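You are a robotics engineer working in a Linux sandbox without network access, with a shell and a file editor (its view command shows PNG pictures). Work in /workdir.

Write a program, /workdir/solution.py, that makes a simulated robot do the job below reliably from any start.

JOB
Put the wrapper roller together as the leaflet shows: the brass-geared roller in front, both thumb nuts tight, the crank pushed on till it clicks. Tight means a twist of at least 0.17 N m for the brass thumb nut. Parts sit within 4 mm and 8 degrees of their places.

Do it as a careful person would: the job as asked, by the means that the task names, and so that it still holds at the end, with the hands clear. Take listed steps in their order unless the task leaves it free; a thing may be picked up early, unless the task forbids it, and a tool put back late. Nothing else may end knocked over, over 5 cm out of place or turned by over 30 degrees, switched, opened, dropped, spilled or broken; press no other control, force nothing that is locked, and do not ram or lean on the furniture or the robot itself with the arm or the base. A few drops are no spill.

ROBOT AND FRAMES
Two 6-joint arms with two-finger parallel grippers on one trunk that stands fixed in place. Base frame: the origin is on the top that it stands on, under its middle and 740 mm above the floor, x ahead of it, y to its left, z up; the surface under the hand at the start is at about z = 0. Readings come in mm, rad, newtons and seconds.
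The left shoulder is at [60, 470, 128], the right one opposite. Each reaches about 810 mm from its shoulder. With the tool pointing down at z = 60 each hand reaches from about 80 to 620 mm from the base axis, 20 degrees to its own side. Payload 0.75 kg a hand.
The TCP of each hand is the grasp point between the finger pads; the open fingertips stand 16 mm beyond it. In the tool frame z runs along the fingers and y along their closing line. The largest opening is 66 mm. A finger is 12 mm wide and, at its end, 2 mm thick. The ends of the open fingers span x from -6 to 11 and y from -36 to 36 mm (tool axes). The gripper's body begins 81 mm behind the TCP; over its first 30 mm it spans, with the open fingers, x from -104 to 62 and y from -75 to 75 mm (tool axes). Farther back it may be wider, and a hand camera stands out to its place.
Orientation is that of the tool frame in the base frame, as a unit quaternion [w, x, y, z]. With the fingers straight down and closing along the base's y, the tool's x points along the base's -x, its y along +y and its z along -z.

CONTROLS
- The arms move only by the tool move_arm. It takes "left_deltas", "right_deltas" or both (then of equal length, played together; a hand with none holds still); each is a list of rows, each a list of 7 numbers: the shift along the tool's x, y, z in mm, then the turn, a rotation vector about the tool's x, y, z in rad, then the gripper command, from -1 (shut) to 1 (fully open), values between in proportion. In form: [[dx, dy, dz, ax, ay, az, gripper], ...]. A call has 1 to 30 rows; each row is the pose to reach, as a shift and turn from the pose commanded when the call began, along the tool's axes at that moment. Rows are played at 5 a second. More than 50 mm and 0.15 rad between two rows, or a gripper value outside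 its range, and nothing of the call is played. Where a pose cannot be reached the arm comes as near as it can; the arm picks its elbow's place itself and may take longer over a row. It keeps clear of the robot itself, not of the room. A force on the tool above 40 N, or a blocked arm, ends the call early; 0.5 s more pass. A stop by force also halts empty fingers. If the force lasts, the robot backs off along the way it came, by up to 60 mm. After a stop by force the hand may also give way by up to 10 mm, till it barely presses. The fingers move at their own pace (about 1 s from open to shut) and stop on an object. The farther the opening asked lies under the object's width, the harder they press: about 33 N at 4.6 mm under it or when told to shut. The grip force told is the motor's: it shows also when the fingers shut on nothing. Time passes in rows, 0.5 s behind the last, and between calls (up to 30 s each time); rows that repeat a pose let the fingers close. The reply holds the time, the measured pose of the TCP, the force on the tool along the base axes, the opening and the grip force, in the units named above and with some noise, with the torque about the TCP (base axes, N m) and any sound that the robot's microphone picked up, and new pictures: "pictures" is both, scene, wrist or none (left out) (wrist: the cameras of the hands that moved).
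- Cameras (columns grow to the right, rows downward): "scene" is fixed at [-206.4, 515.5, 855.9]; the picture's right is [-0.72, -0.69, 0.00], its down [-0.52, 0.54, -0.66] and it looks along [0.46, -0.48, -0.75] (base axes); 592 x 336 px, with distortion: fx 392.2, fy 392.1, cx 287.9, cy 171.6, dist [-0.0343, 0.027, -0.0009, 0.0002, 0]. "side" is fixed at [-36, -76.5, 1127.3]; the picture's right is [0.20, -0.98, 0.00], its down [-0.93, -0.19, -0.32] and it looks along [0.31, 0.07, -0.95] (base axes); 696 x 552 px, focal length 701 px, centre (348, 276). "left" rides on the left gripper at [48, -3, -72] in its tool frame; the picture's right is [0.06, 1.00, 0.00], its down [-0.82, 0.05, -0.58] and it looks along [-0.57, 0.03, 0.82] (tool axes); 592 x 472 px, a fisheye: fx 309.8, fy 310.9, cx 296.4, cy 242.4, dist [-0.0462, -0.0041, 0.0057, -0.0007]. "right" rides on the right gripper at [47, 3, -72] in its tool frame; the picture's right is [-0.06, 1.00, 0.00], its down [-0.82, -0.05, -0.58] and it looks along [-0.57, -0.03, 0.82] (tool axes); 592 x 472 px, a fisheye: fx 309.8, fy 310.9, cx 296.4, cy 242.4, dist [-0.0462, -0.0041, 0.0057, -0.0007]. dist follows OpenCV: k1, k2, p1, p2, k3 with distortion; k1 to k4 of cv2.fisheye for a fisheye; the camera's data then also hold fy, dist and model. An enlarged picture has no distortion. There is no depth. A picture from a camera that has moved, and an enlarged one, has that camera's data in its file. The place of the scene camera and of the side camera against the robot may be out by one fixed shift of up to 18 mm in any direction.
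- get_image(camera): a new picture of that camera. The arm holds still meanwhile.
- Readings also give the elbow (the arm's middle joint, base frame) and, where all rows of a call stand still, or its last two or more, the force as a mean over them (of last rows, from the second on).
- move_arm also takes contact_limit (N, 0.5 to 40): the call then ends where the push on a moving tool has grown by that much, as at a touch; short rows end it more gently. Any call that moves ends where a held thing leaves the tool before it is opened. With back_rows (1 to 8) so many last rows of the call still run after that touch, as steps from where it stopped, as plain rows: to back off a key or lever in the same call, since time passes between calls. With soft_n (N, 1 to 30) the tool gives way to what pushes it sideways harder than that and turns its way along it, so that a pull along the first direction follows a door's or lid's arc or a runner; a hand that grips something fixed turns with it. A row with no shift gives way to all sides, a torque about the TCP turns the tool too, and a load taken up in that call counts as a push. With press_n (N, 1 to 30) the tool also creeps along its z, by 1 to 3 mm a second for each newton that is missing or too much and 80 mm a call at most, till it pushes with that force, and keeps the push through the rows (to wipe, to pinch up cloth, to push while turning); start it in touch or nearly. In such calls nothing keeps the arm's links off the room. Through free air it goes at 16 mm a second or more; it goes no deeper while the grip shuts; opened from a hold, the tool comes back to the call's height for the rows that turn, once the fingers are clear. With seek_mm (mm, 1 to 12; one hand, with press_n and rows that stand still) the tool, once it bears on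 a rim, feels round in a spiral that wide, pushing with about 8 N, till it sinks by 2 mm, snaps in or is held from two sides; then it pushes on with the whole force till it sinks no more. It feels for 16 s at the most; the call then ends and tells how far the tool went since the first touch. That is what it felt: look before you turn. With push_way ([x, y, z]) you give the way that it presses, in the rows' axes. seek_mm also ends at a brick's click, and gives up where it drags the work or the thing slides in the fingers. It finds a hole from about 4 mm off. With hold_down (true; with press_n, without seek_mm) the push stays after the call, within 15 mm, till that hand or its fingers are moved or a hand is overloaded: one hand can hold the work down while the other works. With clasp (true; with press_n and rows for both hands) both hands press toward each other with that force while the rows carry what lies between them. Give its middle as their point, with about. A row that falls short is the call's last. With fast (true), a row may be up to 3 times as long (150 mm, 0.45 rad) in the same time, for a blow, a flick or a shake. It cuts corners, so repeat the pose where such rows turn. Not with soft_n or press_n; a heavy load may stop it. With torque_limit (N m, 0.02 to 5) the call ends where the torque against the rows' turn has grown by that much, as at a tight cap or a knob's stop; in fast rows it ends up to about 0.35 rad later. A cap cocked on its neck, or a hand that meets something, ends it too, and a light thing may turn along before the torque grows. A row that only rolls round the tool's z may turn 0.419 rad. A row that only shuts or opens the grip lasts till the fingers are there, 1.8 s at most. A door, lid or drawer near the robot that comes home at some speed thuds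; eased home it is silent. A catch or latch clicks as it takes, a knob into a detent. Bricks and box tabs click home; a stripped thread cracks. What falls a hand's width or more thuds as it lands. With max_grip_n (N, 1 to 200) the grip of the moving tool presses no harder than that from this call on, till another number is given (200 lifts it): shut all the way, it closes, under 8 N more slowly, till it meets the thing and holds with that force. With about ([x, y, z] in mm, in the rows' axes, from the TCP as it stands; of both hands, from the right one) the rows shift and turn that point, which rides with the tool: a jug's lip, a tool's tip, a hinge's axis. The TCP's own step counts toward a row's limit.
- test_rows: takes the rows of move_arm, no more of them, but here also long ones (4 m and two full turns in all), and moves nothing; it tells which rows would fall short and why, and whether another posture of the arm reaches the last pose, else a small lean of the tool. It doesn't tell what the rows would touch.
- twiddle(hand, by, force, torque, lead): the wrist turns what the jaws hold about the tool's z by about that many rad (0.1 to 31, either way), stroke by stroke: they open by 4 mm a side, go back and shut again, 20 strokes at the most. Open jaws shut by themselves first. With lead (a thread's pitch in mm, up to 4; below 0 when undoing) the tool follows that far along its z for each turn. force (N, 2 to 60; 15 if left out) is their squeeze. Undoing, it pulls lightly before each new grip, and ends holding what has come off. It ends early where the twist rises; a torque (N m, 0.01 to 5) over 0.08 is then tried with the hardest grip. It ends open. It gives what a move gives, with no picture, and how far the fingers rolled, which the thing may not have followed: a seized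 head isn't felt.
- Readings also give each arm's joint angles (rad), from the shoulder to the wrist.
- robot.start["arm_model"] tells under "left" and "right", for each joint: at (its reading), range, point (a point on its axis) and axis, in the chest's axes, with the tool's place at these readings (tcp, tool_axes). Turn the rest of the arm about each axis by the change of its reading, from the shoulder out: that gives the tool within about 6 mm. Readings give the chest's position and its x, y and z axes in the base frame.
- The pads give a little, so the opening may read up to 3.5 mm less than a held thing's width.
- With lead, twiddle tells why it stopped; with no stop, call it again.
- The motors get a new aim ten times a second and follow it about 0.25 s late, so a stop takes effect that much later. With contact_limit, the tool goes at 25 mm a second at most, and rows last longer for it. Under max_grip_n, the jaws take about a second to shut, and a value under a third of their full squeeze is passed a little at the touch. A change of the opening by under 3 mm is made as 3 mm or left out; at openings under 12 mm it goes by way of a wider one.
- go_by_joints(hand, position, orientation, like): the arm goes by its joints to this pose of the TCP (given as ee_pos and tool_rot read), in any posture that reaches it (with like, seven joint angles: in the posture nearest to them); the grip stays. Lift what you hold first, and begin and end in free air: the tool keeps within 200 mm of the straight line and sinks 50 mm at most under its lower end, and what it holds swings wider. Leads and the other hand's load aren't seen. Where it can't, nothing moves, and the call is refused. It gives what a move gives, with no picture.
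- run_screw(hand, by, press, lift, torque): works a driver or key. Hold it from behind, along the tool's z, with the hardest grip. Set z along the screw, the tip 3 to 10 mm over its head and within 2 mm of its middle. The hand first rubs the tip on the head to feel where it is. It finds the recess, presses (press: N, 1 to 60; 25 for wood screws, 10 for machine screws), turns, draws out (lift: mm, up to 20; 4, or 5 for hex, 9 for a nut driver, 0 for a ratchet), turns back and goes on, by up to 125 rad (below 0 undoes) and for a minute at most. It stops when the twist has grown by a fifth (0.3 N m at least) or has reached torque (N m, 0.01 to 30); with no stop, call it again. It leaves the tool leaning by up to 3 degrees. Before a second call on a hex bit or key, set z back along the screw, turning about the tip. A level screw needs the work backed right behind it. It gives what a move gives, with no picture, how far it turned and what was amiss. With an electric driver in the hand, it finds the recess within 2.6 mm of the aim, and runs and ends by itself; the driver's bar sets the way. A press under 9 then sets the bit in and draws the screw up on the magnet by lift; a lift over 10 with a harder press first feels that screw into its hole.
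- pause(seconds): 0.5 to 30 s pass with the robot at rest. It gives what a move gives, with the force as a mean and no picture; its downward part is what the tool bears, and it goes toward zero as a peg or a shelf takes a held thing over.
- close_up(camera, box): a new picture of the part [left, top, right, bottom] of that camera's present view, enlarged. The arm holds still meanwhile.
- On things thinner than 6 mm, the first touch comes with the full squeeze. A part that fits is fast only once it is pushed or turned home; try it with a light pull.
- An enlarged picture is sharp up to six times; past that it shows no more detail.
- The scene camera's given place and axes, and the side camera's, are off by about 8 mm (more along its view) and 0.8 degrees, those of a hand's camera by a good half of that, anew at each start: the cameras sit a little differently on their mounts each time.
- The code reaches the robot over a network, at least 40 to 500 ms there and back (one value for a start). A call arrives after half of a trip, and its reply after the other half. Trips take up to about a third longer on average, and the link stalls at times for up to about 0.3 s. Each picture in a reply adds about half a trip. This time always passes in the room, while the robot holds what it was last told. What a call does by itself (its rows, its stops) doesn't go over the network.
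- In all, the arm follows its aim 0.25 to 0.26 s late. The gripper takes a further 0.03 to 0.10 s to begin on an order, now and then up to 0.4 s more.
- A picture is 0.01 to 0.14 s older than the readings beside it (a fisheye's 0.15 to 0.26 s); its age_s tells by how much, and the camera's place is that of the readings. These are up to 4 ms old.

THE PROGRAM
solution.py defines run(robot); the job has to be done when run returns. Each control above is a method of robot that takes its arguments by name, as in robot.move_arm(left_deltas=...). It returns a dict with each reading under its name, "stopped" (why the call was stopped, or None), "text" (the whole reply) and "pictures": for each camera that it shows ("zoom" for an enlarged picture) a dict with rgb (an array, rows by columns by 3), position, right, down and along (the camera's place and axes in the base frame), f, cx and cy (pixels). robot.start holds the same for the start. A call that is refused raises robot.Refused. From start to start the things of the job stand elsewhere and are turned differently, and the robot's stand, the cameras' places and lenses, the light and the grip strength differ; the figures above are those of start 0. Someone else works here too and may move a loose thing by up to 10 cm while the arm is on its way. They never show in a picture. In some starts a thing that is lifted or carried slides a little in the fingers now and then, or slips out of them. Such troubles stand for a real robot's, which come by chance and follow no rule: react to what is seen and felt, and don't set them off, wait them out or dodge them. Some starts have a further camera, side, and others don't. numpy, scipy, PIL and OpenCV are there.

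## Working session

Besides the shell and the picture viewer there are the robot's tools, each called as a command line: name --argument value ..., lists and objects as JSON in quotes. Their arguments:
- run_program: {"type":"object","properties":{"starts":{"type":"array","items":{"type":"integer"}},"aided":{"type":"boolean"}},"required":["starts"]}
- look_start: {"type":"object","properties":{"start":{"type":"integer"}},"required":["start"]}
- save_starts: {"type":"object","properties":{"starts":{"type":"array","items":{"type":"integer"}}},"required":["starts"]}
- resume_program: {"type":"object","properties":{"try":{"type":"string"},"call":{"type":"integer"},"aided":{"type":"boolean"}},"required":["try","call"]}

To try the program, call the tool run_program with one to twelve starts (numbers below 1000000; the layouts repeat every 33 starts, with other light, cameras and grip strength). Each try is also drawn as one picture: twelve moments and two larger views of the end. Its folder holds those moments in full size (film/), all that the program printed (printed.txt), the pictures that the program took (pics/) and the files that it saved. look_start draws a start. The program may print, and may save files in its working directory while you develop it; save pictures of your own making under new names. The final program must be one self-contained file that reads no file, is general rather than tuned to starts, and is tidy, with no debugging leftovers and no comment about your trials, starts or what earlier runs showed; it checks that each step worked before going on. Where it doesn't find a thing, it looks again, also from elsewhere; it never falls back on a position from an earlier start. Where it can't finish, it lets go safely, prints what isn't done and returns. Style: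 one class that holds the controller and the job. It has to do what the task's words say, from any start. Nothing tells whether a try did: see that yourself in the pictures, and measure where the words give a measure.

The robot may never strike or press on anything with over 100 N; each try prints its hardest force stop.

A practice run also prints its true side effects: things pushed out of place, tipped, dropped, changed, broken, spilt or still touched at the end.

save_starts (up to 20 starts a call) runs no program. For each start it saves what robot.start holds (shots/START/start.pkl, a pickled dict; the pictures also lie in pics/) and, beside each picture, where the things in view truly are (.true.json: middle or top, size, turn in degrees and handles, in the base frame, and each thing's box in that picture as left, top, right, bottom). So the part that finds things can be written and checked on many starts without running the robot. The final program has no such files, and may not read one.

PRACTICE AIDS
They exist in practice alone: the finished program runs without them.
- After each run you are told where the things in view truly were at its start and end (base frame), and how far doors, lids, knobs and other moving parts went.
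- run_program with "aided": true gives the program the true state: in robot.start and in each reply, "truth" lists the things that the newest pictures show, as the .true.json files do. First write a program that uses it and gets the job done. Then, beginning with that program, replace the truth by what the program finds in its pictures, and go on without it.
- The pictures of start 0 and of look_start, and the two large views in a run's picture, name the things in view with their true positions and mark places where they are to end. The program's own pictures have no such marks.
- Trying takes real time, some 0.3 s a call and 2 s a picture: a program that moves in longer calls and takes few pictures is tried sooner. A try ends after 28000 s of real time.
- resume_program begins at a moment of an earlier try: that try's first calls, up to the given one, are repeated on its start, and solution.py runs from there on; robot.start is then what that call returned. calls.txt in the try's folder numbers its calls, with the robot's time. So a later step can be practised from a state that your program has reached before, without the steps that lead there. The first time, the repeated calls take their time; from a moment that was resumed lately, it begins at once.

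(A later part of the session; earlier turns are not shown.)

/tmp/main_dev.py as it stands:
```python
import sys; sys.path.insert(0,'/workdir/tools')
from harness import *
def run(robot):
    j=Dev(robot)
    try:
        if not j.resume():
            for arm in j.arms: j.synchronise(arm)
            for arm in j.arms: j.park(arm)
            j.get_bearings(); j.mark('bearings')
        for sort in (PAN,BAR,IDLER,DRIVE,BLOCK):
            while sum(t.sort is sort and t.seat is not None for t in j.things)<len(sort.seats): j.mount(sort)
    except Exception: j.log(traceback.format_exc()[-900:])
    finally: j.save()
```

run_program --starts '[332,334,335,336,338,339,340,341,349,355,356]' --aided false

```text
start 332: the program ran to its end; ended at 1278 s after 806 calls; force stops 0; side effects: none; picture: runs/049_start332/film.png
truly, at the start (base frame, mm): steel flour pan middle [293.0, 260.0, 18.0], turned -166.0 degrees; white wiper bar middle [515.0, -290.0, 23.0], turned -90.0 degrees; drive roller middle [490.0, 281.0, 25.0], turned 0.0 degrees; blue bearing block middle [202.0, 8.0, 15.0], turned 73.0 degrees; white wiper bar middle [470.0, -290.0, 23.0], turned -90.0 degrees; idler roller middle [420.0, 292.0, 25.0], turned 0.0 degrees; blue bearing block middle [224.0, 87.0, 19.0], turned -127.0 degrees; yellow hopper middle [208.0, -327.0, 26.0], turned 89.0 degrees; grey gear guard middle [375.0, -195.0, 58.0], turned -90.0 degrees; brass thumb nut middle [295.0, -109.0, 17.0], turned -118.0 degrees; brass thumb nut middle [275.0, -155.0, 17.0], turned -90.0 degrees; crank middle [400.0, -317.0, 19.0], turned 0.0 degrees; delivery label middle [295.0, -650.0, 75.0], turned -90.0 degrees; label feeder middle [321.0, -650.0, 38.0],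 turned -90.0 degrees; red roller frame middle [415.0, 14.0, 77.0], turned -90.0 degrees; green drying board middle [385.0, 0.0, 11.0], turned -90.0 degrees
truly, at the end (base frame, mm): steel flour pan middle [414.0, 1.0, 31.0], turned -90.0 degrees; white wiper bar middle [377.0, 0.0, 105.0], turned -90.0 degrees; drive roller middle [399.0, -3.0, 98.0], turned 0.0 degrees; blue bearing block middle [415.0, 90.0, 118.0], turned 90.0 degrees; white wiper bar middle [453.0, -2.0, 105.0], turned -90.0 degrees; idler roller middle [431.0, 5.0, 98.0], turned 180.0 degrees; blue bearing block middle [415.0, -90.0, 118.0], turned 90.0 degrees; yellow hopper middle [415.0, 0.0, 134.0], turned -89.0 degrees; grey gear guard middle [415.0, 114.0, 71.0], turned -90.0 degrees; brass thumb nut middle [415.0, 90.0, 142.0], turned -134.0 degrees; brass thumb nut middle [415.0, -90.0, 142.0], turned 21.0 degrees; crank middle [399.0, -145.0, 70.0], turned 2.0 degrees; delivery label middle [295.0, -650.0, 75.0], turned -90.0 degrees; label feeder middle [321.0, -650.0, 38.0], turned -90.0 degrees; prawn dumpling pack middle [125.0, -665.0, 20.0], turned -87.0 degrees
The wrapper roller is put together.

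start 334: the program ran to its end; ended at 1256 s after 755 calls; force stops 0; side effects: none; picture: runs/049_start334/film.png
truly, at the start (base frame, mm): steel flour pan middle [262.0, 386.0, 18.0], turned 109.0 degrees; white wiper bar middle [515.0, -290.0, 23.0], turned -90.0 degrees; drive roller middle [490.0, 281.0, 25.0], turned 0.0 degrees; blue bearing block middle [132.0, 184.0, 15.0], turned 50.0 degrees; white wiper bar middle [470.0, -290.0, 23.0], turned -90.0 degrees; idler roller middle [420.0, 292.0, 25.0], turned 0.0 degrees; blue bearing block middle [238.0, 39.0, 23.0], turned 166.0 degrees; yellow hopper middle [243.0, -422.0, 26.0], turned 97.0 degrees; grey gear guard middle [375.0, -195.0, 58.0], turned -90.0 degrees; brass thumb nut middle [275.0, -129.0, 17.0], turned -13.0 degrees; brass thumb nut middle [269.0, -204.0, 17.0], turned 75.0 degrees; crank middle [400.0, -317.0, 19.0], turned 0.0 degrees; red roller frame middle [415.0, 14.0, 77.0], turned -90.0 degrees; green drying board middle [385.0, 0.0, 11.0], turned -90.0 degrees; wrapper roller leaflet middle [637.0, 0.0, 133.0], turned -90.0 degrees
truly, at the end (base frame, mm): steel flour pan middle [413.0, 2.0, 31.0], turned -90.0 degrees; white wiper bar middle [377.0, 0.0, 105.0], turned -90.0 degrees; drive roller middle [399.0, -2.0, 98.0], turned 0.0 degrees; blue bearing block middle [415.0, -90.0, 118.0], turned 90.0 degrees; white wiper bar middle [453.0, 0.0, 105.0], turned -90.0 degrees; idler roller middle [431.0, 5.0, 98.0], turned -180.0 degrees; blue bearing block middle [415.0, 91.0, 118.0], turned -90.0 degrees; yellow hopper middle [415.0, 0.0, 134.0], turned -89.0 degrees; grey gear guard middle [415.0, 115.0, 71.0], turned -90.0 degrees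; brass thumb nut middle [415.0, 90.0, 142.0], turned 72.0 degrees; brass thumb nut middle [415.0, -90.0, 142.0], turned 67.0 degrees; crank middle [399.0, -144.0, 70.0], turned 2.0 degrees; delivery label middle [295.0, -650.0, 75.0], turned -90.0 degrees; label feeder middle [321.0, -650.0, 38.0], turned -90.0 degrees; prawn dumpling pack middle [125.0, -665.0, 20.0], turned -87.0 degrees; chicken dumpling pack middle [25.0, -665.0, 20.0], turned -87.0 degrees
The wrapper roller is put together.

start 335: the program ran to its end; ended at 1380 s after 700 calls; force stops 0; side effects: none; picture: runs/049_start335/film.png
truly, at the start (base frame, mm): steel flour pan middle [274.0, 270.0, 18.0], turned -166.0 degrees; white wiper bar middle [515.0, -290.0, 23.0], turned -90.0 degrees; drive roller middle [490.0, 281.0, 25.0], turned 0.0 degrees; blue bearing block middle [280.0, 145.0, 23.0], turned 0.0 degrees; white wiper bar middle [470.0, -290.0, 23.0], turned -90.0 degrees; idler roller middle [420.0, 292.0, 25.0], turned 0.0 degrees; blue bearing block middle [225.0, 52.0, 19.0], turned 55.0 degrees; yellow hopper middle [204.0, -325.0, 26.0], turned -55.0 degrees; grey gear guard middle [375.0, -195.0, 58.0], turned -90.0 degrees; brass thumb nut middle [294.0, -44.0, 17.0], turned 3.0 degrees; brass thumb nut middle [275.0, -155.0, 17.0], turned -90.0 degrees; crank middle [400.0, -317.0, 19.0], turned 0.0 degrees; red roller frame middle [415.0, 14.0, 77.0], turned -90.0 degrees; green drying board middle [385.0, 0.0, 11.0], turned -90.0 degrees; wrapper roller leaflet middle [637.0, 0.0, 133.0], turned -90.0 degrees
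truly, at the end (base frame, mm): steel flour pan middle [413.0, 2.0, 31.0], turned -90.0 degrees; white wiper bar middle [453.0, 1.0, 105.0], turned -90.0 degrees; drive roller middle [399.0, -2.0, 98.0], turned 0.0 degrees; blue bearing block middle [415.0, 91.0, 118.0], turned 90.0 degrees; white wiper bar middle [377.0, 0.0, 105.0], turned -90.0 degrees; idler roller middle [431.0, 7.0, 98.0], turned -180.0 degrees; blue bearing block middle [415.0, -89.0, 118.0], turned -90.0 degrees; yellow hopper middle [415.0, -1.0, 134.0], turned 90.0 degrees; grey gear guard middle [415.0, 115.0, 71.0], turned -90.0 degrees; brass thumb nut middle [415.0, 90.0, 142.0], turned 80.0 degrees; brass thumb nut middle [415.0, -90.0, 142.0], turned -33.0 degrees; crank middle [399.0, -144.0, 70.0], turned 2.0 degrees; delivery label middle [295.0, -650.0, 75.0], turned -90.0 degrees; label feeder middle [321.0, -650.0, 38.0], turned -90.0 degrees; prawn dumpling pack middle [125.0, -665.0, 20.0], turned -87.0 degrees; chicken dumpling pack middle [25.0, -665.0, 20.0], turned -87.0 degrees
The wrapper roller is put together.

start 336: the program ran to its end; ended at 1472 s after 879 calls; force stops 0; side effects: none; picture: runs/049_start336/film.png
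truly, at the start (base frame, mm): steel flour pan middle [267.0, 343.0, 18.0], turned 145.0 degrees; white wiper bar middle [490.0, -397.0, 23.0], turned 83.0 degrees; drive roller middle [490.0, 281.0, 25.0], turned 0.0 degrees; blue bearing block middle [127.0, -63.0, 15.0], turned -2.0 degrees; white wiper bar middle [557.0, -356.0, 15.0], turned 96.0 degrees; idler roller middle [420.0, 292.0, 25.0], turned 0.0 degrees; blue bearing block middle [266.0, 113.0, 23.0], turned 25.0 degrees; yellow hopper middle [213.0, -334.0, 26.0], turned -116.0 degrees; grey gear guard middle [375.0, -195.0, 58.0], turned -90.0 degrees; brass thumb nut middle [274.0, -109.0, 17.0], turned -139.0 degrees; brass thumb nut middle [275.0, -155.0, 17.0], turned -90.0 degrees; crank middle [400.0, -317.0, 19.0], turned 0.0 degrees; delivery label middle [295.0, -650.0, 75.0], turned -90.0 degrees; label feeder middle [321.0, -650.0, 38.0], turned -90.0 degrees; red roller frame middle [415.0, 14.0, 77.0], turned -90.0 degrees; green drying board middle [385.0, 0.0, 11.0], turned -90.0 degrees
truly, at the end (base frame, mm): steel flour pan middle [413.0, 0.0, 31.0], turned -90.0 degrees; white wiper bar middle [452.0, -1.0, 105.0], turned 90.0 degrees; drive roller middle [399.0, -2.0, 98.0], turned 0.0 degrees; blue bearing block middle [414.0, 91.0, 118.0], turned -90.0 degrees; white wiper bar middle [377.0, 5.0, 105.0], turned 90.0 degrees; idler roller middle [430.0, 7.0, 98.0], turned 180.0 degrees; blue bearing block middle [414.0, -90.0, 119.0], turned -90.0 degrees; yellow hopper middle [414.0, 0.0, 134.0], turned -90.0 degrees; grey gear guard middle [414.0, 117.0, 71.0], turned -90.0 degrees; brass thumb nut middle [415.0, 90.0, 142.0], turned -147.0 degrees; brass thumb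 nut middle [415.0, -90.0, 142.0], turned 26.0 degrees; crank middle [400.0, -144.0, 70.0], turned 3.0 degrees; delivery label middle [295.0, -650.0, 75.0], turned -90.0 degrees; label feeder middle [321.0, -650.0, 38.0], turned -90.0 degrees; prawn dumpling pack middle [125.0, -665.0, 20.0], turned -87.0 degrees; chicken dumpling pack middle [25.0, -665.0, 20.0], turned -87.0 degrees
The wrapper roller is put together.

start 338: the program ran to its end; ended at 1482 s after 739 calls; force stops 0; side effects: none; picture: runs/049_start338/film.png
truly, at the start (base frame, mm): steel flour pan middle [216.0, 292.0, 18.0], turned -172.0 degrees; white wiper bar middle [465.0, -340.0, 23.0], turned -90.0 degrees; drive roller middle [440.0, 231.0, 25.0], turned 0.0 degrees; blue bearing block middle [139.0, -155.0, 15.0], turned 73.0 degrees; white wiper bar middle [420.0, -340.0, 23.0], turned -90.0 degrees; idler roller middle [370.0, 242.0, 25.0], turned 0.0 degrees; blue bearing block middle [128.0, -232.0, 15.0], turned 129.0 degrees; yellow hopper middle [212.0, -401.0, 30.0], turned -68.0 degrees; grey gear guard middle [325.0, -245.0, 58.0], turned -90.0 degrees; brass thumb nut middle [225.0, -135.0, 17.0], turned -90.0 degrees; brass thumb nut middle [225.0, -205.0, 17.0], turned -90.0 degrees; crank middle [350.0, -367.0, 19.0], turned 0.0 degrees; red roller frame middle [365.0, -36.0, 77.0], turned -90.0 degrees; green drying board middle [335.0, -50.0, 11.0], turned -90.0 degrees; delivery label middle [245.0, -700.0, 75.0], turned -90.0 degrees; wrapper roller leaflet middle [590.0, -66.0, 133.0], turned -90.0 degrees
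truly, at the end (base frame, mm): steel flour pan middle [363.0, -50.0, 31.0], turned -90.0 degrees; white wiper bar middle [403.0, -50.0, 105.0], turned 90.0 degrees; drive roller middle [349.0, -52.0, 98.0], turned 0.0 degrees; blue bearing block middle [365.0, -140.0, 118.0], turned -90.0 degrees; white wiper bar middle [327.0, -50.0, 105.0], turned -90.0 degrees; idler roller middle [380.0, -43.0, 98.0], turned 180.0 degrees; blue bearing block middle [365.0, 41.0, 118.0], turned -90.0 degrees; yellow hopper middle [366.0, -50.0, 134.0], turned 90.0 degrees; grey gear guard middle [366.0, 64.0, 71.0], turned -90.0 degrees; brass thumb nut middle [365.0, -140.0, 142.0], turned -154.0 degrees; brass thumb nut middle [365.0, 40.0, 142.0], turned -11.0 degrees; crank middle [349.0, -194.0, 70.0], turned 179.0 degrees; delivery label middle [245.0, -700.0, 75.0], turned -90.0 degrees; label feeder middle [271.0, -700.0, 38.0], turned -90.0 degrees; prawn dumpling pack middle [75.0, -715.0, 20.0], turned -87.0 degrees
The wrapper roller is put together.

start 339: the program ran to its end; ended at 1456 s after 832 calls; force stops 0; side effects: none; picture: runs/049_start339/film.png
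truly, at the start (base frame, mm): steel flour pan middle [273.0, 328.0, 18.0], turned 35.0 degrees; white wiper bar middle [554.0, -328.0, 15.0], turned 89.0 degrees; drive roller middle [490.0, 281.0, 25.0], turned 0.0 degrees; blue bearing block middle [207.0, -65.0, 10.0], turned -5.0 degrees; white wiper bar middle [470.0, -290.0, 23.0], turned -90.0 degrees; idler roller middle [420.0, 292.0, 25.0], turned 0.0 degrees; blue bearing block middle [210.0, 156.0, 10.0], turned 160.0 degrees; yellow hopper middle [258.0, -353.0, 30.0], turned 167.0 degrees; grey gear guard middle [375.0, -195.0, 58.0], turned -90.0 degrees; brass thumb nut middle [275.0, -85.0, 17.0], turned -90.0 degrees; brass thumb nut middle [275.0, -155.0, 17.0], turned -90.0 degrees; crank middle [400.0, -317.0, 19.0], turned 0.0 degrees; red roller frame middle [415.0, 14.0, 77.0], turned -90.0 degrees; green drying board middle [385.0, 0.0, 11.0], turned -90.0 degrees; wrapper roller leaflet middle [644.0, 2.0, 133.0], turned -90.0 degrees
truly, at the end (base frame, mm): steel flour pan middle [413.0, 0.0, 31.0], turned 90.0 degrees; white wiper bar middle [377.0, 2.0, 105.0], turned 90.0 degrees; drive roller middle [399.0, -2.0, 98.0], turned 180.0 degrees; blue bearing block middle [415.0, 91.0, 118.0], turned -89.0 degrees; white wiper bar middle [453.0, 0.0, 105.0], turned -90.0 degrees; idler roller middle [431.0, 6.0, 98.0], turned -180.0 degrees; blue bearing block middle [415.0, -90.0, 118.0], turned -90.0 degrees; yellow hopper middle [414.0, -1.0, 134.0], turned -90.0 degrees; grey gear guard middle [415.0, 116.0, 71.0], turned -90.0 degrees; brass thumb nut middle [415.0, 90.0, 142.0], turned -162.0 degrees; brass thumb nut middle [415.0, -90.0, 142.0], turned 88.0 degrees; crank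 middle [399.0, -144.0, 70.0], turned 1.0 degrees; delivery label middle [295.0, -650.0, 75.0], turned -90.0 degrees; label feeder middle [321.0, -650.0, 38.0], turned -90.0 degrees; prawn dumpling pack middle [125.0, -665.0, 20.0], turned -87.0 degrees; chicken dumpling pack middle [25.0, -665.0, 20.0], turned -87.0 degrees
The wrapper roller is put together.

start 340: the program ran to its end; ended at 1265 s after 746 calls; force stops 0; side effects: none; picture: runs/049_start340/film.png
truly, at the start (base frame, mm): steel flour pan middle [285.0, 293.0, 18.0], turned 12.0 degrees; white wiper bar middle [515.0, -340.0, 23.0], turned -90.0 degrees; drive roller middle [490.0, 231.0, 25.0], turned 0.0 degrees; blue bearing block middle [286.0, 137.0, 23.0], turned 173.0 degrees; white wiper bar middle [470.0, -340.0, 23.0], turned -90.0 degrees; idler roller middle [420.0, 242.0, 25.0], turned 0.0 degrees; blue bearing block middle [167.0, -129.0, 15.0], turned -89.0 degrees; yellow hopper middle [248.0, -367.0, 26.0], turned -81.0 degrees; grey gear guard middle [375.0, -245.0, 58.0], turned -90.0 degrees; brass thumb nut middle [291.0, -143.0, 17.0], turned -49.0 degrees; brass thumb nut middle [296.0, -226.0, 17.0], turned -23.0 degrees; crank middle [400.0, -367.0, 19.0], turned 0.0 degrees; red roller frame middle [415.0, -36.0, 77.0], turned -90.0 degrees; green drying board middle [385.0, -50.0, 11.0], turned -90.0 degrees; wrapper roller leaflet middle [637.0, -50.0, 133.0], turned -90.0 degrees
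truly, at the end (base frame, mm): steel flour pan middle [413.0, -50.0, 31.0], turned 90.0 degrees; white wiper bar middle [452.0, -53.0, 105.0], turned -90.0 degrees; drive roller middle [399.0, -52.0, 98.0], turned 0.0 degrees; blue bearing block middle [415.0, 40.0, 118.0], turned 90.0 degrees; white wiper bar middle [377.0, -50.0, 105.0], turned -90.0 degrees; idler roller middle [431.0, -45.0, 98.0], turned 180.0 degrees; blue bearing block middle [414.0, -140.0, 118.0], turned -90.0 degrees; yellow hopper middle [415.0, -50.0, 134.0], turned 90.0 degrees; grey gear guard middle [414.0, 65.0, 71.0], turned -90.0 degrees; brass thumb nut middle [415.0, -140.0, 142.0], turned -57.0 degrees; brass thumb nut middle [415.0, 40.0, 142.0], turned 56.0 degrees; crank middle [399.0, -194.0, 70.0], turned 17.0 degrees; delivery label middle [295.0, -700.0, 75.0], turned -90.0 degrees; label feeder middle [321.0, -700.0, 38.0], turned -90.0 degrees; prawn dumpling pack middle [125.0, -715.0, 20.0], turned -87.0 degrees; chicken dumpling pack middle [25.0, -715.0, 20.0], turned -87.0 degrees
The wrapper roller is put together.

start 341: the program ran to its end; ended at 1286 s after 755 calls; force stops 0; side effects: none; picture: runs/049_start341/film.png
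truly, at the start (base frame, mm): steel flour pan middle [218.0, 351.0, 17.0], turned -33.0 degrees; white wiper bar middle [515.0, -290.0, 23.0], turned -90.0 degrees; drive roller middle [490.0, 281.0, 25.0], turned 0.0 degrees; blue bearing block middle [171.0, -119.0, 15.0], turned 70.0 degrees; white wiper bar middle [470.0, -290.0, 23.0], turned -90.0 degrees; idler roller middle [420.0, 292.0, 25.0], turned 0.0 degrees; blue bearing block middle [284.0, -10.0, 23.0], turned -12.0 degrees; yellow hopper middle [215.0, -323.0, 26.0], turned 123.0 degrees; grey gear guard middle [375.0, -195.0, 58.0], turned -90.0 degrees; brass thumb nut middle [282.0, -111.0, 17.0], turned -109.0 degrees; brass thumb nut middle [295.0, -190.0, 17.0], turned 63.0 degrees; crank middle [400.0, -317.0, 19.0], turned 0.0 degrees; red roller frame middle [415.0, 14.0, 77.0], turned -90.0 degrees; green drying board middle [385.0, 0.0, 11.0], turned -90.0 degrees; wrapper roller leaflet middle [637.0, 0.0, 133.0], turned -90.0 degrees
truly, at the end (base frame, mm): steel flour pan middle [414.0, 0.0, 31.0], turned 90.0 degrees; white wiper bar middle [377.0, -1.0, 105.0], turned -90.0 degrees; drive roller middle [399.0, -2.0, 98.0], turned 0.0 degrees; blue bearing block middle [415.0, -90.0, 118.0], turned 90.0 degrees; white wiper bar middle [453.0, -1.0, 105.0], turned -90.0 degrees; idler roller middle [431.0, 5.0, 98.0], turned 180.0 degrees; blue bearing block middle [415.0, 90.0, 118.0], turned 90.0 degrees; yellow hopper middle [415.0, 0.0, 134.0], turned -89.0 degrees; grey gear guard middle [416.0, 115.0, 71.0], turned -90.0 degrees; brass thumb nut middle [415.0, 90.0, 142.0], turned -170.0 degrees; brass thumb nut middle [415.0, -90.0, 142.0], turned 115.0 degrees;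 crank middle [399.0, -144.0, 70.0], turned 4.0 degrees; delivery label middle [295.0, -650.0, 75.0], turned -90.0 degrees; label feeder middle [321.0, -650.0, 38.0], turned -90.0 degrees; prawn dumpling pack middle [125.0, -665.0, 20.0], turned -87.0 degrees
The wrapper roller is put together.

start 349: the program ran to its end; ended at 1393 s after 796 calls; force stops 0; side effects: none; picture: runs/049_start349/film.png
truly, at the start (base frame, mm): steel flour pan middle [209.0, 342.0, 16.0], turned 89.0 degrees; white wiper bar middle [515.0, -290.0, 23.0], turned -90.0 degrees; drive roller middle [490.0, 281.0, 25.0], turned 0.0 degrees; blue bearing block middle [209.0, 162.0, 10.0], turned -21.0 degrees; white wiper bar middle [470.0, -290.0, 23.0], turned -90.0 degrees; idler roller middle [420.0, 292.0, 25.0], turned 0.0 degrees; blue bearing block middle [201.0, 37.0, 15.0], turned -45.0 degrees; yellow hopper middle [242.0, -385.0, 26.0], turned 157.0 degrees; grey gear guard middle [375.0, -195.0, 58.0], turned -90.0 degrees; brass thumb nut middle [258.0, -54.0, 17.0], turned -1.0 degrees; brass thumb nut middle [275.0, -155.0, 17.0], turned -90.0 degrees; crank middle [400.0, -317.0, 19.0], turned 0.0 degrees; delivery label middle [295.0, -650.0, 75.0], turned -90.0 degrees; label feeder middle [321.0, -650.0, 38.0], turned -90.0 degrees; prawn dumpling pack middle [125.0, -665.0, 20.0], turned -87.0 degrees; red roller frame middle [415.0, 14.0, 77.0], turned -90.0 degrees
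truly, at the end (base frame, mm): steel flour pan middle [413.0, -1.0, 31.0], turned -90.0 degrees; white wiper bar middle [377.0, -1.0, 105.0], turned -90.0 degrees; drive roller middle [399.0, -2.0, 98.0], turned 0.0 degrees; blue bearing block middle [414.0, -91.0, 118.0], turned 90.0 degrees; white wiper bar middle [453.0, -1.0, 105.0], turned -90.0 degrees; idler roller middle [430.0, 6.0, 98.0], turned 180.0 degrees; blue bearing block middle [415.0, 91.0, 118.0], turned -89.0 degrees; yellow hopper middle [416.0, -1.0, 134.0], turned -90.0 degrees; grey gear guard middle [415.0, 114.0, 71.0], turned -90.0 degrees; brass thumb nut middle [415.0, 90.0, 142.0], turned 110.0 degrees; brass thumb nut middle [415.0, -90.0, 142.0], turned -97.0 degrees; crank middle [398.0, -144.0, 70.0], turned 179.0 degrees; delivery label middle [295.0, -650.0, 75.0], turned -90.0 degrees; label feeder middle [321.0, -650.0, 38.0], turned -90.0 degrees; prawn dumpling pack middle [125.0, -665.0, 20.0], turned -87.0 degrees; chicken dumpling pack middle [25.0, -665.0, 20.0], turned -87.0 degrees
The wrapper roller is put together.

start 355: the program ran to its end; ended at 1243 s after 775 calls; force stops 0; side effects: none; picture: runs/049_start355/film.png
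truly, at the start (base frame, mm): steel flour pan middle [248.0, 283.0, 18.0], turned 94.0 degrees; white wiper bar middle [561.0, -466.0, 4.0], turned -124.0 degrees; drive roller middle [490.0, 231.0, 25.0], turned 0.0 degrees; blue bearing block middle [298.0, -82.0, 23.0], turned 174.0 degrees; white wiper bar middle [334.0, -438.0, 23.0], turned 87.0 degrees; idler roller middle [420.0, 242.0, 25.0], turned 0.0 degrees; blue bearing block middle [158.0, 92.0, 15.0], turned -24.0 degrees; yellow hopper middle [206.0, -334.0, 28.0], turned 149.0 degrees; grey gear guard middle [375.0, -245.0, 58.0], turned -90.0 degrees; brass thumb nut middle [270.0, -162.0, 17.0], turned -24.0 degrees; brass thumb nut middle [275.0, -205.0, 17.0], turned -90.0 degrees; crank middle [400.0, -367.0, 19.0], turned 0.0 degrees; red roller frame middle [415.0, -36.0, 77.0], turned -90.0 degrees; green drying board middle [385.0, -50.0, 11.0], turned -90.0 degrees; wrapper roller leaflet middle [641.0, -34.0, 133.0], turned -90.0 degrees
truly, at the end (base frame, mm): steel flour pan middle [414.0, -51.0, 31.0], turned 90.0 degrees; white wiper bar middle [377.0, -50.0, 105.0], turned -90.0 degrees; drive roller middle [399.0, -52.0, 98.0], turned 0.0 degrees; blue bearing block middle [415.0, -140.0, 118.0], turned 90.0 degrees; white wiper bar middle [453.0, -50.0, 105.0], turned 90.0 degrees; idler roller middle [430.0, -43.0, 98.0], turned 180.0 degrees; blue bearing block middle [414.0, 41.0, 118.0], turned 90.0 degrees; yellow hopper middle [416.0, -51.0, 134.0], turned -90.0 degrees; grey gear guard middle [414.0, 65.0, 71.0], turned -90.0 degrees; brass thumb nut middle [415.0, -140.0, 142.0], turned -35.0 degrees; brass thumb nut middle [415.0, 40.0, 142.0], turned 19.0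 degrees; crank middle [399.0, -194.0, 70.0], turned 3.0 degrees; delivery label middle [295.0, -700.0, 75.0], turned -90.0 degrees; label feeder middle [321.0, -700.0, 38.0], turned -90.0 degrees; prawn dumpling pack middle [125.0, -715.0, 20.0], turned -87.0 degrees; chicken dumpling pack middle [25.0, -715.0, 20.0], turned -87.0 degrees
The wrapper roller is put together.

start 356: the program ran to its end; ended at 1318 s after 758 calls; force stops 0; side effects: none; picture: runs/049_start356/film.png
truly, at the start (base frame, mm): steel flour pan middle [207.0, 271.0, 16.0], turned 167.0 degrees; white wiper bar middle [515.0, -290.0, 23.0], turned -90.0 degrees; drive roller middle [490.0, 281.0, 25.0], turned 0.0 degrees; blue bearing block middle [209.0, 132.0, 10.0], turned -161.0 degrees; white wiper bar middle [470.0, -290.0, 23.0], turned -90.0 degrees; idler roller middle [420.0, 292.0, 25.0], turned 0.0 degrees; blue bearing block middle [267.0, -226.0, 23.0], turned 115.0 degrees; yellow hopper middle [234.0, -386.0, 26.0], turned 121.0 degrees; grey gear guard middle [375.0, -195.0, 58.0], turned -90.0 degrees; brass thumb nut middle [275.0, -85.0, 17.0], turned -90.0 degrees; brass thumb nut middle [287.0, -129.0, 17.0], turned 128.0 degrees; crank middle [400.0, -317.0, 19.0], turned 0.0 degrees; red roller frame middle [415.0, 14.0, 77.0], turned -90.0 degrees; green drying board middle [385.0, 0.0, 11.0], turned -90.0 degrees; wrapper roller leaflet middle [645.0, 19.0, 133.0], turned -90.0 degrees
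truly, at the end (base frame, mm): steel flour pan middle [413.0, 0.0, 31.0], turned 90.0 degrees; white wiper bar middle [377.0, 0.0, 105.0], turned -90.0 degrees; drive roller middle [399.0, -2.0, 98.0], turned 0.0 degrees; blue bearing block middle [415.0, 91.0, 118.0], turned 89.0 degrees; white wiper bar middle [453.0, -3.0, 105.0], turned -90.0 degrees; idler roller middle [431.0, 6.0, 98.0], turned 180.0 degrees; blue bearing block middle [414.0, -91.0, 118.0], turned -90.0 degrees; yellow hopper middle [415.0, -1.0, 134.0], turned -90.0 degrees; grey gear guard middle [414.0, 115.0, 71.0], turned -90.0 degrees; brass thumb nut middle [415.0, -90.0, 142.0], turned -12.0 degrees; brass thumb nut middle [415.0, 90.0, 142.0], turned 57.0 degrees; crank middle [399.0, -144.0, 70.0], turned 0.0 degrees; delivery label middle [295.0, -650.0, 75.0], turned -90.0 degrees; label feeder middle [321.0, -650.0, 38.0], turned -90.0 degrees; prawn dumpling pack middle [125.0, -665.0, 20.0], turned -87.0 degrees; chicken dumpling pack middle [25.0, -665.0, 20.0], turned -87.0 degrees
The wrapper roller is put together.
```

```bash
cd /workdir && cmp solution.py final_049.py && ls runs/049_start336 | head -20 && ls runs/049_start336/pics | wc -l && cat runs/049_start336/printed.txt | head && sed -n 1,12p runs/049_start336/calls.txt | cut -c1-220
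```

```text
calls.txt
film
film.png
pics
printed.txt
solution.py
252
The wrapper roller is put together.
1 0.8 s go_by_joints
2 1.6 s go_by_joints
3 3.8 s move_arm
4 5.2 s move_arm
5 7.8 s move_arm
6 8.9 s pause
7 9.0 s get_image
8 10.8 s move_arm
9 11.9 s pause
10 12.0 s get_image
11 15.9 s move_arm
12 16.9 s pause
```

View /workdir/runs/049_start336/film.png

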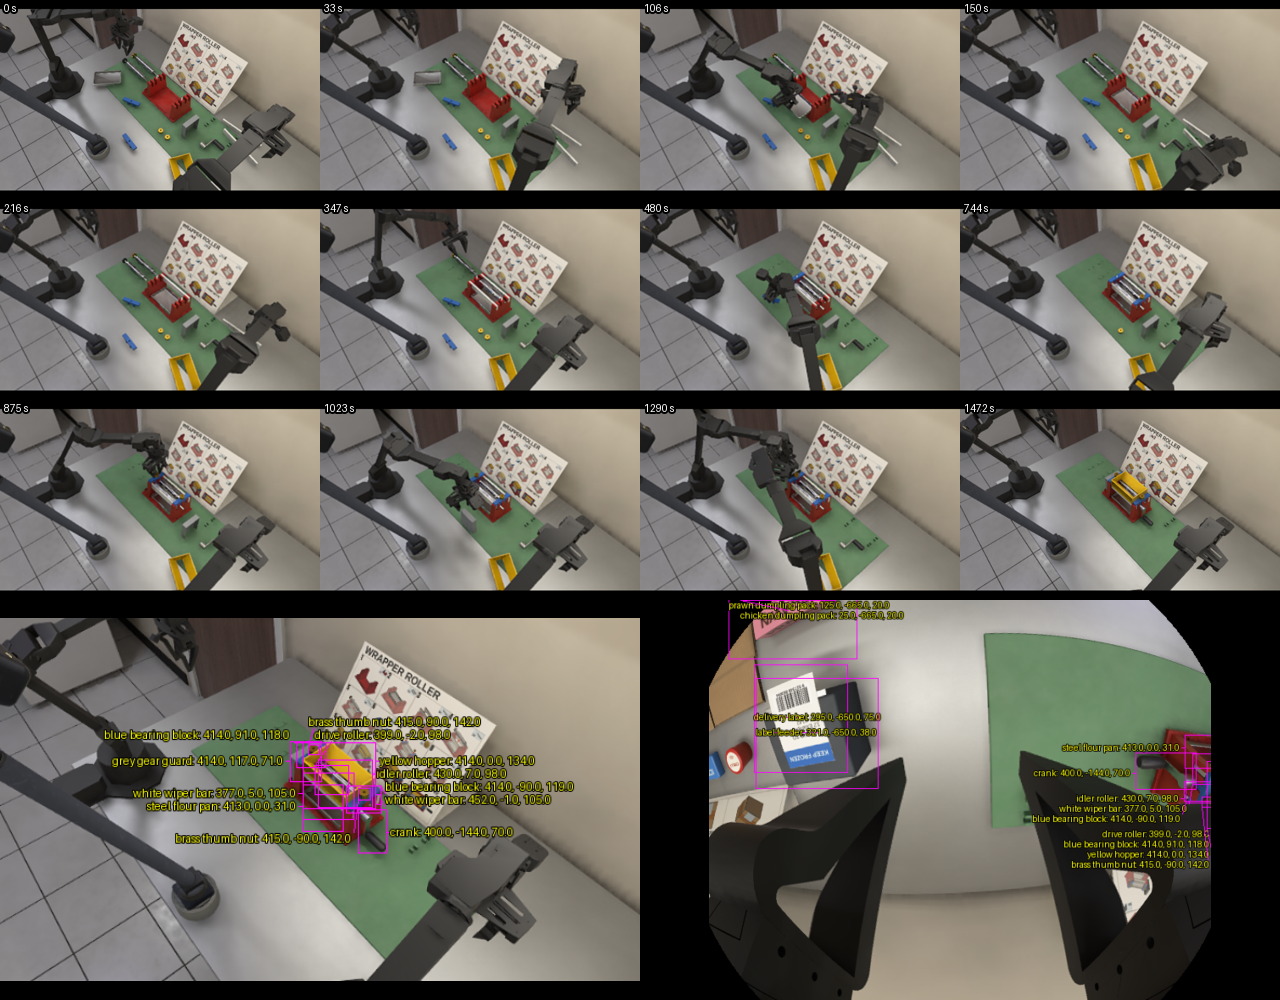

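```bash
cd /workdir && for d in runs/049_start*; do echo "$d $(awk '{print $4}' $d/calls.txt | sort | uniq -c | tr '\n' ' ') extra: $(awk 'NF>4' $d/calls.txt | wc -l)"; done; ls runs/049_start336/pics | sed -n 1,70p | tr '\n' ' '; echo; cat runs/049_start336/pics/$(ls runs/049_start336/pics | grep json | sed -n 20p) | head -c 700; echo; ls runs/049_start336/film; grep get_image runs/049_start336/calls.txt | sed -n 1,45p | awk '{printf "%s@%s ",$1,$2}'
```

```text
runs/049_start332     117 get_image       2 go_by_joints     612 move_arm      75 pause  extra: 0
runs/049_start334     112 get_image       2 go_by_joints     570 move_arm      71 pause  extra: 0
runs/049_start335     101 get_image       2 go_by_joints     530 move_arm      67 pause  extra: 0
runs/049_start336     122 get_image       2 go_by_joints     674 move_arm      81 pause  extra: 0
runs/049_start338     105 get_image       2 go_by_joints     563 move_arm      69 pause  extra: 0
runs/049_start339     115 get_image       2 go_by_joints     641 move_arm      74 pause  extra: 0
runs/049_start340     102 get_image       2 go_by_joints     575 move_arm      67 pause  extra: 0
runs/049_start341     101 get_image       2 go_by_joints     587 move_arm      65 pause  extra: 0
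runs/049_start349     114 get_image       2 go_by_joints     606 move_arm      74 pause  extra: 0
runs/049_start355     110 get_image       2 go_by_joints     591 move_arm      72 pause  extra: 0
runs/049_start356     113 get_image       2 go_by_joints     568 move_arm      75 pause  extra: 0
000_left.json 000_left.png 000_right.json 000_right.png 000_scene.json 000_scene.png 000_side.json 000_side.png 008_left.json 008_left.png 012_left.json 012_left.png 016_left.json 016_left.png 020_left.json 020_left.png 025_right.json 025_right.png 028_right.json 028_right.png 032_right.json 032_right.png 035_right.json 035_right.png 040_left.json 040_left.png 056_left.json 056_left.png 057_right.json 057_right.png 062_left.json 062_left.png 063_right.json 063_right.png 086_left.json 086_left.png 087_right.json 087_right.png 108_left.json 108_left.png 109_right.json 109_right.png 115_right.json 115_right.png 131_right.json 131_right.png 132_left.json 132_left.png 142_right.json 142_right.png 143_left.json 143_left.png 158_left.json 158_left.png 165_right.json 165_right.png 166_left.json 166_left.png 172_right.json 172_right.png 186_right.json 186_right.png 187_left.json 187_left.png 194_right.json 194_right.png 195_left.json 195_left.png 210_left.json 210_left.png 
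{"position": [370.6, -37.9, 180.0], "right": [-0.9958, -0.09, -0.0195], "down": [-0.0848, 0.8146, 0.5738], "along": [-0.0358, 0.573, -0.8188], "f": 309.8, "cx": 296.4, "cy": 242.4, "fy": 310.9, "dist": [-0.0462, -0.0041, 0.0057, -0.0007], "model": "fisheye", "age_s": 0.163}
00_0s.png
01_33s.png
02_106s.png
03_150s.png
04_216s.png
05_347s.png
06_480s.png
07_744s.png
08_875s.png
09_1023s.png
10_1290s.png
11_1472s.png
7@9.0 10@12.0 13@17.0 16@21.0 20@27.1 23@30.1 26@34.1 29@37.7 33@66.1 45@92.0 46@92.2 50@96.4 51@96.5 71@114.5 72@114.7 90@135.1 91@135.3 96@147.0 109@170.8 110@170.9 119@182.4 120@182.5 134@195.3 140@202.4 141@202.5 146@216.7 159@240.6 160@240.7 166@248.1 167@248.2 181@262.6 187@270.1 188@270.2 193@288.3 204@308.5 205@308.6 209@313.3 210@313.4 226@331.4 227@331.6 232@348.4 243@369.3 244@369.4 258@387.6 259@387.8 
```

```bash
cd /workdir && cat tools/main_dev.py; sed -n 1,140p tools/harness.py; grep -n "# DEV" src/*.py | cut -c1-200
```

```text
import sys; sys.path.insert(0,'/workdir/tools')
from harness import *
def run(robot): Dev(robot).go()
"""dev harness: logs, checkpoints"""
import sys,time,pickle,traceback
sys.path.insert(0,'/workdir/tools')
import lib
from lib import *
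def fmt(a):
    if isinstance(a,(float,np.floating)): return '%.2f'%a
    if isinstance(a,np.ndarray) and a.shape==(6,): return '['+' '.join('%.1f'%x for x in a*[1,1,1,57.3,57.3,57.3])+']'
    if isinstance(a,np.ndarray) and a.shape==(4,4): return fmt(twist_of(a))
    if isinstance(a,(list,tuple,np.ndarray)): return '['+' '.join(fmt(x) for x in a)+']'
    return str(a)
class Spy:
    def __init__(s,robot): s.r=robot; s.n=0; s.pics=0; s.truth=robot.start.get('truth'); s.start=robot.start; s.Refused=robot.Refused; s.time=0; s.last=None
    def __getattr__(s,name):
        f=getattr(s.r,name)
        def call(**kw):
            s.n+=1; r=f(**kw); s.time=r.get('time_s',s.time); s.last=r
            if r.get('pictures'): s.pics+=1
            odd=[l for l in r.get('text','').split('\n') if l.split(':')[0] not in s.start and not any(w in l for w in ('stops so far','mean force','joints allow','stopped in row'))]
            keys=[(k,r[k]) for k in r if k not in s.start and not any(w in k for w in ('stops so far','mean force','joints allow','stopped in row'))]
            if (odd or keys) and name!='get_image': print('%4d %4.0f'%(s.n,s.time),'ODD',name,odd,keys,file=s.out)
            if r.get('truth'): s.truth=r['truth']
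            return r
        return call
class Dev(WrapperRollerJob):
    def __init__(s,robot):
        s.out=open('log.txt','w',buffering=1); s.traces=[]; s.snaps=[]; s.t0=time.time()
        spy=Spy(robot); spy.out=s.out; super().__init__(spy)
    def log(s,*a): print('%4d %4.0f'%(s.robot.n,s.robot.time),*map(fmt,a),file=s.out)
    def trace(s,arm,learn): s.traces.append(dict(n=s.robot.n,hand=arm.hand,goal=arm.goal,q=arm.q,cmd=arm.command,learn=learn,sag=arm.sag,ways=arm.ways,held=arm.held.sort.name if arm.held else None,force=s.reply[arm.hand+'_ft_force']))
    def keep(s,v):
        v.n=s.robot.n; cv2.imwrite('look%04d.png'%v.n,v.rgb[...,::-1])
    def snap(s,views,things,expected):
        th=[s.frame,s.board,*things]
        s.log('  study',' '.join('%s%d %s'%(v.carrier.arm.hand[0],v.n,fmt(twist_of(inverse(e)@v.carrier.pose))) for v,e in zip(views,expected)),' '.join('%s:%.2f/%d'%(t.sort.name[:5] if hasattr(t,'sort') else 'fb'[t is s.board],getattr(t,'support',0),getattr(t,'count',0)) for t in th))
        for view,e in zip(views,expected):
            p=s.other(view.carrier.arm)
            s.snaps.append(dict(n=view.n,view={k:v for k,v in vars(view).items() if k not in('rgb','soft','blinds','carrier','shows')},carrier=view.carrier.pose,q=view.carrier.q,gap=view.carrier.gap,hand=view.carrier.arm.hand,expected=e,partner=(p.hand,p.q,s.tool(p),p.gap),
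            things=[(t.sort.name if hasattr(t,'sort') else 'board',t.pose) for t in th],screens=[(t.sort.name,t.pose) for t in s.things if not any(t is o for o in things)]))
    def true(s,name):
        """true place of things of that name, in the true frame's axes"""
        T=s.robot.truth or []; fr=[t for t in T if 'frame' in t['name']]
        if not fr: return None
        R=turn(Z*(fr[0]['yaw']+90)*DEG); o=np.array(fr[0]['centre'])-R@(0,14,77)
        return ' '.join('T%s yaw %d tilt %d'%(np.round(R.T@(np.array(t['centre'])-o)).astype(int).tolist(),t['yaw'],t['tilt']) for t in T if name.split()[0] in t['name'].split())+' frame %s %d'%(fr[0]['centre'][:2],fr[0]['yaw'])
    def mark(s,name):
        s.log('MARK',name)
        def th(t): return dict(sort=t.sort.name,pose=t.pose,seat=t.seat,**{k:v for k,v in vars(t).items() if k in('tight','done','tries','origin','propped')})
        idx=lambda t:None if t is None else [k for k,o in enumerate(s.things) if o is t][0]
        st=dict(things=[th(t) for t in s.things],frame=s.frame.pose,fcov=s.frame.covariance,board=s.board.pose,arms=[{**vars(a),'held':idx(a.held),'view':NS(**{**vars(a.view),'soft':None,'blinds':(),'carrier':None})} for a in s.arms],n=s.robot.n,time=s.robot.time,name=name,clicked=s.clicked,last_place=s.last_place)
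        pickle.dump(st,open('mark_%04d.pkl'%s.robot.n,'wb'))
    def resume(s):
        """restores the state saved at the moment robot.start is from"""
        st0=s.robot.start
        if st0['time_s']<1: return False
        for f in sorted(glob.glob('/workdir/runs/*/mark_*.pkl'))[::-1]:
            st=pickle.load(open(f,'rb'))
            if abs(st['time']-st0['time_s'])<0.6 and all(np.abs(a['read'][:3,3]-st0[a['hand']+'_ee_pos']).max()<1.5 for a in st['arms']): break
        else: raise Exception('no mark for %s'%st0['time_s'])
        K={k.name:k for k in LEAFLET_ORDER}
        s.things=[NS(**{'tight':False,'propped':False,'origin':t['pose'],**t,'sort':K[t['sort']],'form':K[t['sort']].form}) for t in st['things']]
        s.frame=NS(form=FRAME,pose=st['frame'],covariance=st['fcov'],support=0,count=0); s.board=NS(form=BOARD,pose=st['board'],support=0,count=0)
        s.last_place=st.get('last_place'); s.missed=[]; s.arms=[NS(**{'misses':[],'grasp':NS(width=a.get('width'),cost=0),**a,'held':None if a['held'] is None else s.things[a['held']]}) for a in st['arms']]
        s.clicked=st.get('clicked',False); s.robot.n=st['n']; s.robot.time=st['time']; s.note(st0); s.log('resumed',f,st['name']); return True
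    def go(s):
        try:
            if not s.resume(): s.run()
            else:
                try:
                    for sort in LEAFLET_ORDER: s.mount(sort)
                except (RuntimeError,LookupError) as e: print('Stopped:',e)
                s.withdraw(); print([sort.name for sort in LEAFLET_ORDER if not s.done(sort)])
        except Exception: s.log(traceback.format_exc()[-1500:]); print(traceback.format_exc()[-300:])
        finally: s.save()
    def save(s):
        pickle.dump(dict(traces=s.traces,snaps=s.snaps),open('dev.pkl','wb'))
        print('calls',s.robot.n,'pics',s.robot.pics,'real %.0f cpu %.0f'%(time.time()-s.t0,time.process_time()))
src/a_geometry.py:149:    form.link = (tail[edge][keep], head[edge][keep], share[keep])  # DEV
src/c_vision.py:212:    return sets  # DEV
src/e_control.py:133:                self.log('stopped', arm.hand, reply['stopped'])  # DEV
src/e_control.py:151:        self.trace(arm, learn)  # DEV
src/e_control.py:196:            self.log('    push', force, self.tool(arm)[:3, 3] - tool[:3, 3], self.reply[arm.hand + '_ft_force'], self.clicked)  # DEV
src/e_control.py:206:        self.log('    roll', angle, apply(inverse(self.frame.pose), self.tool(arm)[:3, 3]), arm.q[5], arm.gap, -np.dot(self.reply[arm.hand + '_ft_torque'], arm.read[:3, 2]), (stop
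src/e_control.py:297:            self.keep(arm.view)  # DEV
src/e_control.py:312:        self.log('mount', arm.hand, twist_of(inverse(arm.mount) @ camera.pose), [f.support for f in fingers])  # DEV
src/e_control.py:333:        self.snap(views, things, [prior.mean for prior in known])  # DEV
src/e_control.py:356:            self.log('  frame', frame.support, frame.count, frame.pose)  # DEV
src/e_control.py:375:        self.log('  frame check', support, inverse(before) @ place)  # DEV
src/e_control.py:428:        self.log('  candidate', sort.name, is_propped, thing.support, thing.detail, thing.count, thing.merit, thing.pose)  # DEV
src/g_handle.py:15:        self.log('  ends', bar.ends, (inverse(expected) @ bar.pose)[1, 3])  # DEV
src/g_handle.py:50:        self.log('  hold', twist_of(inverse(hand.pose) @ thing.pose @ inverse(arm.hold)), arm.gap, 'at', inverse(self.frame.pose) @ thing.pose @ pose(thing.form.centre), self.true(t
src/g_handle.py:82:            self.log('  lookout', len(options), min(o[0] for o in options))  # DEV
src/g_handle.py:135:        self.log('PLAN', thing.sort.name, thing.pose, plan.arm.hand, plan.cost, 'open', plan.opening, 'to', plan.leave.target.place, plan.leave.drop, plan.leave.opening)  # DEV
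src/g_handle.py:142:        self.log('  seen', twist_of(inverse(thing.origin) @ thing.pose))  # DEV
src/g_handle.py:151:        self.log('  at grasp', twist_of(inverse(tool) @ self.tool(arm)))  # DEV
src/g_handle.py:153:        self.log('  shut', twist_of(inverse(tool) @ self.tool(arm)), arm.gap)  # DEV
src/g_handle.py:182:            self.log('  align', far, off)  # DEV
src/g_handle.py:216:            self.log('    step', length - gone, self.tool(arm)[:3, 3] - true_tool(arm, arm.goal)[:3, 3] + sideways @ (trim + aside), sideways @ trim, self.reply[arm.hand + '_ft_for
src/g_handle.py:225:        self.log('  centre', off, self.true('bar'))  # DEV
src/g_handle.py:239:                self.log('  nudge', self.tool(arm)[:3, 3] - tool[:3, 3], self.true('pan'))  # DEV
src/g_handle.py:254:        self.log('DELIVER', thing.sort.name, arm.hand, leave.cost, 'to', target.place, leave.drop, leave.opening)  # DEV
src/g_handle.py:272:        self.log('  short', short, self.true(thing.sort.name))  # DEV
src/g_handle.py:297:        self.log('  left at', sort.name, 'free', free, inverse(self.frame.pose) @ free_pose, 'seat', thing.support, thing.count, inverse(self.frame.pose) @ thing.pose, self.true(so
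src/g_handle.py:367:        self.log('  nut', nut.support, x, y, z, self.true('nut'))  # DEV
src/g_handle.py:411:        self.log('  crank', crank.support, inverse(seat) @ crank.pose, self.clicked, self.true('crank'))  # DEV
src/g_handle.py:473:        self.mark('step ' + sort.name)  # DEV
src/g_handle.py:497:                self.log('TROUBLE', error)  # DEV
```

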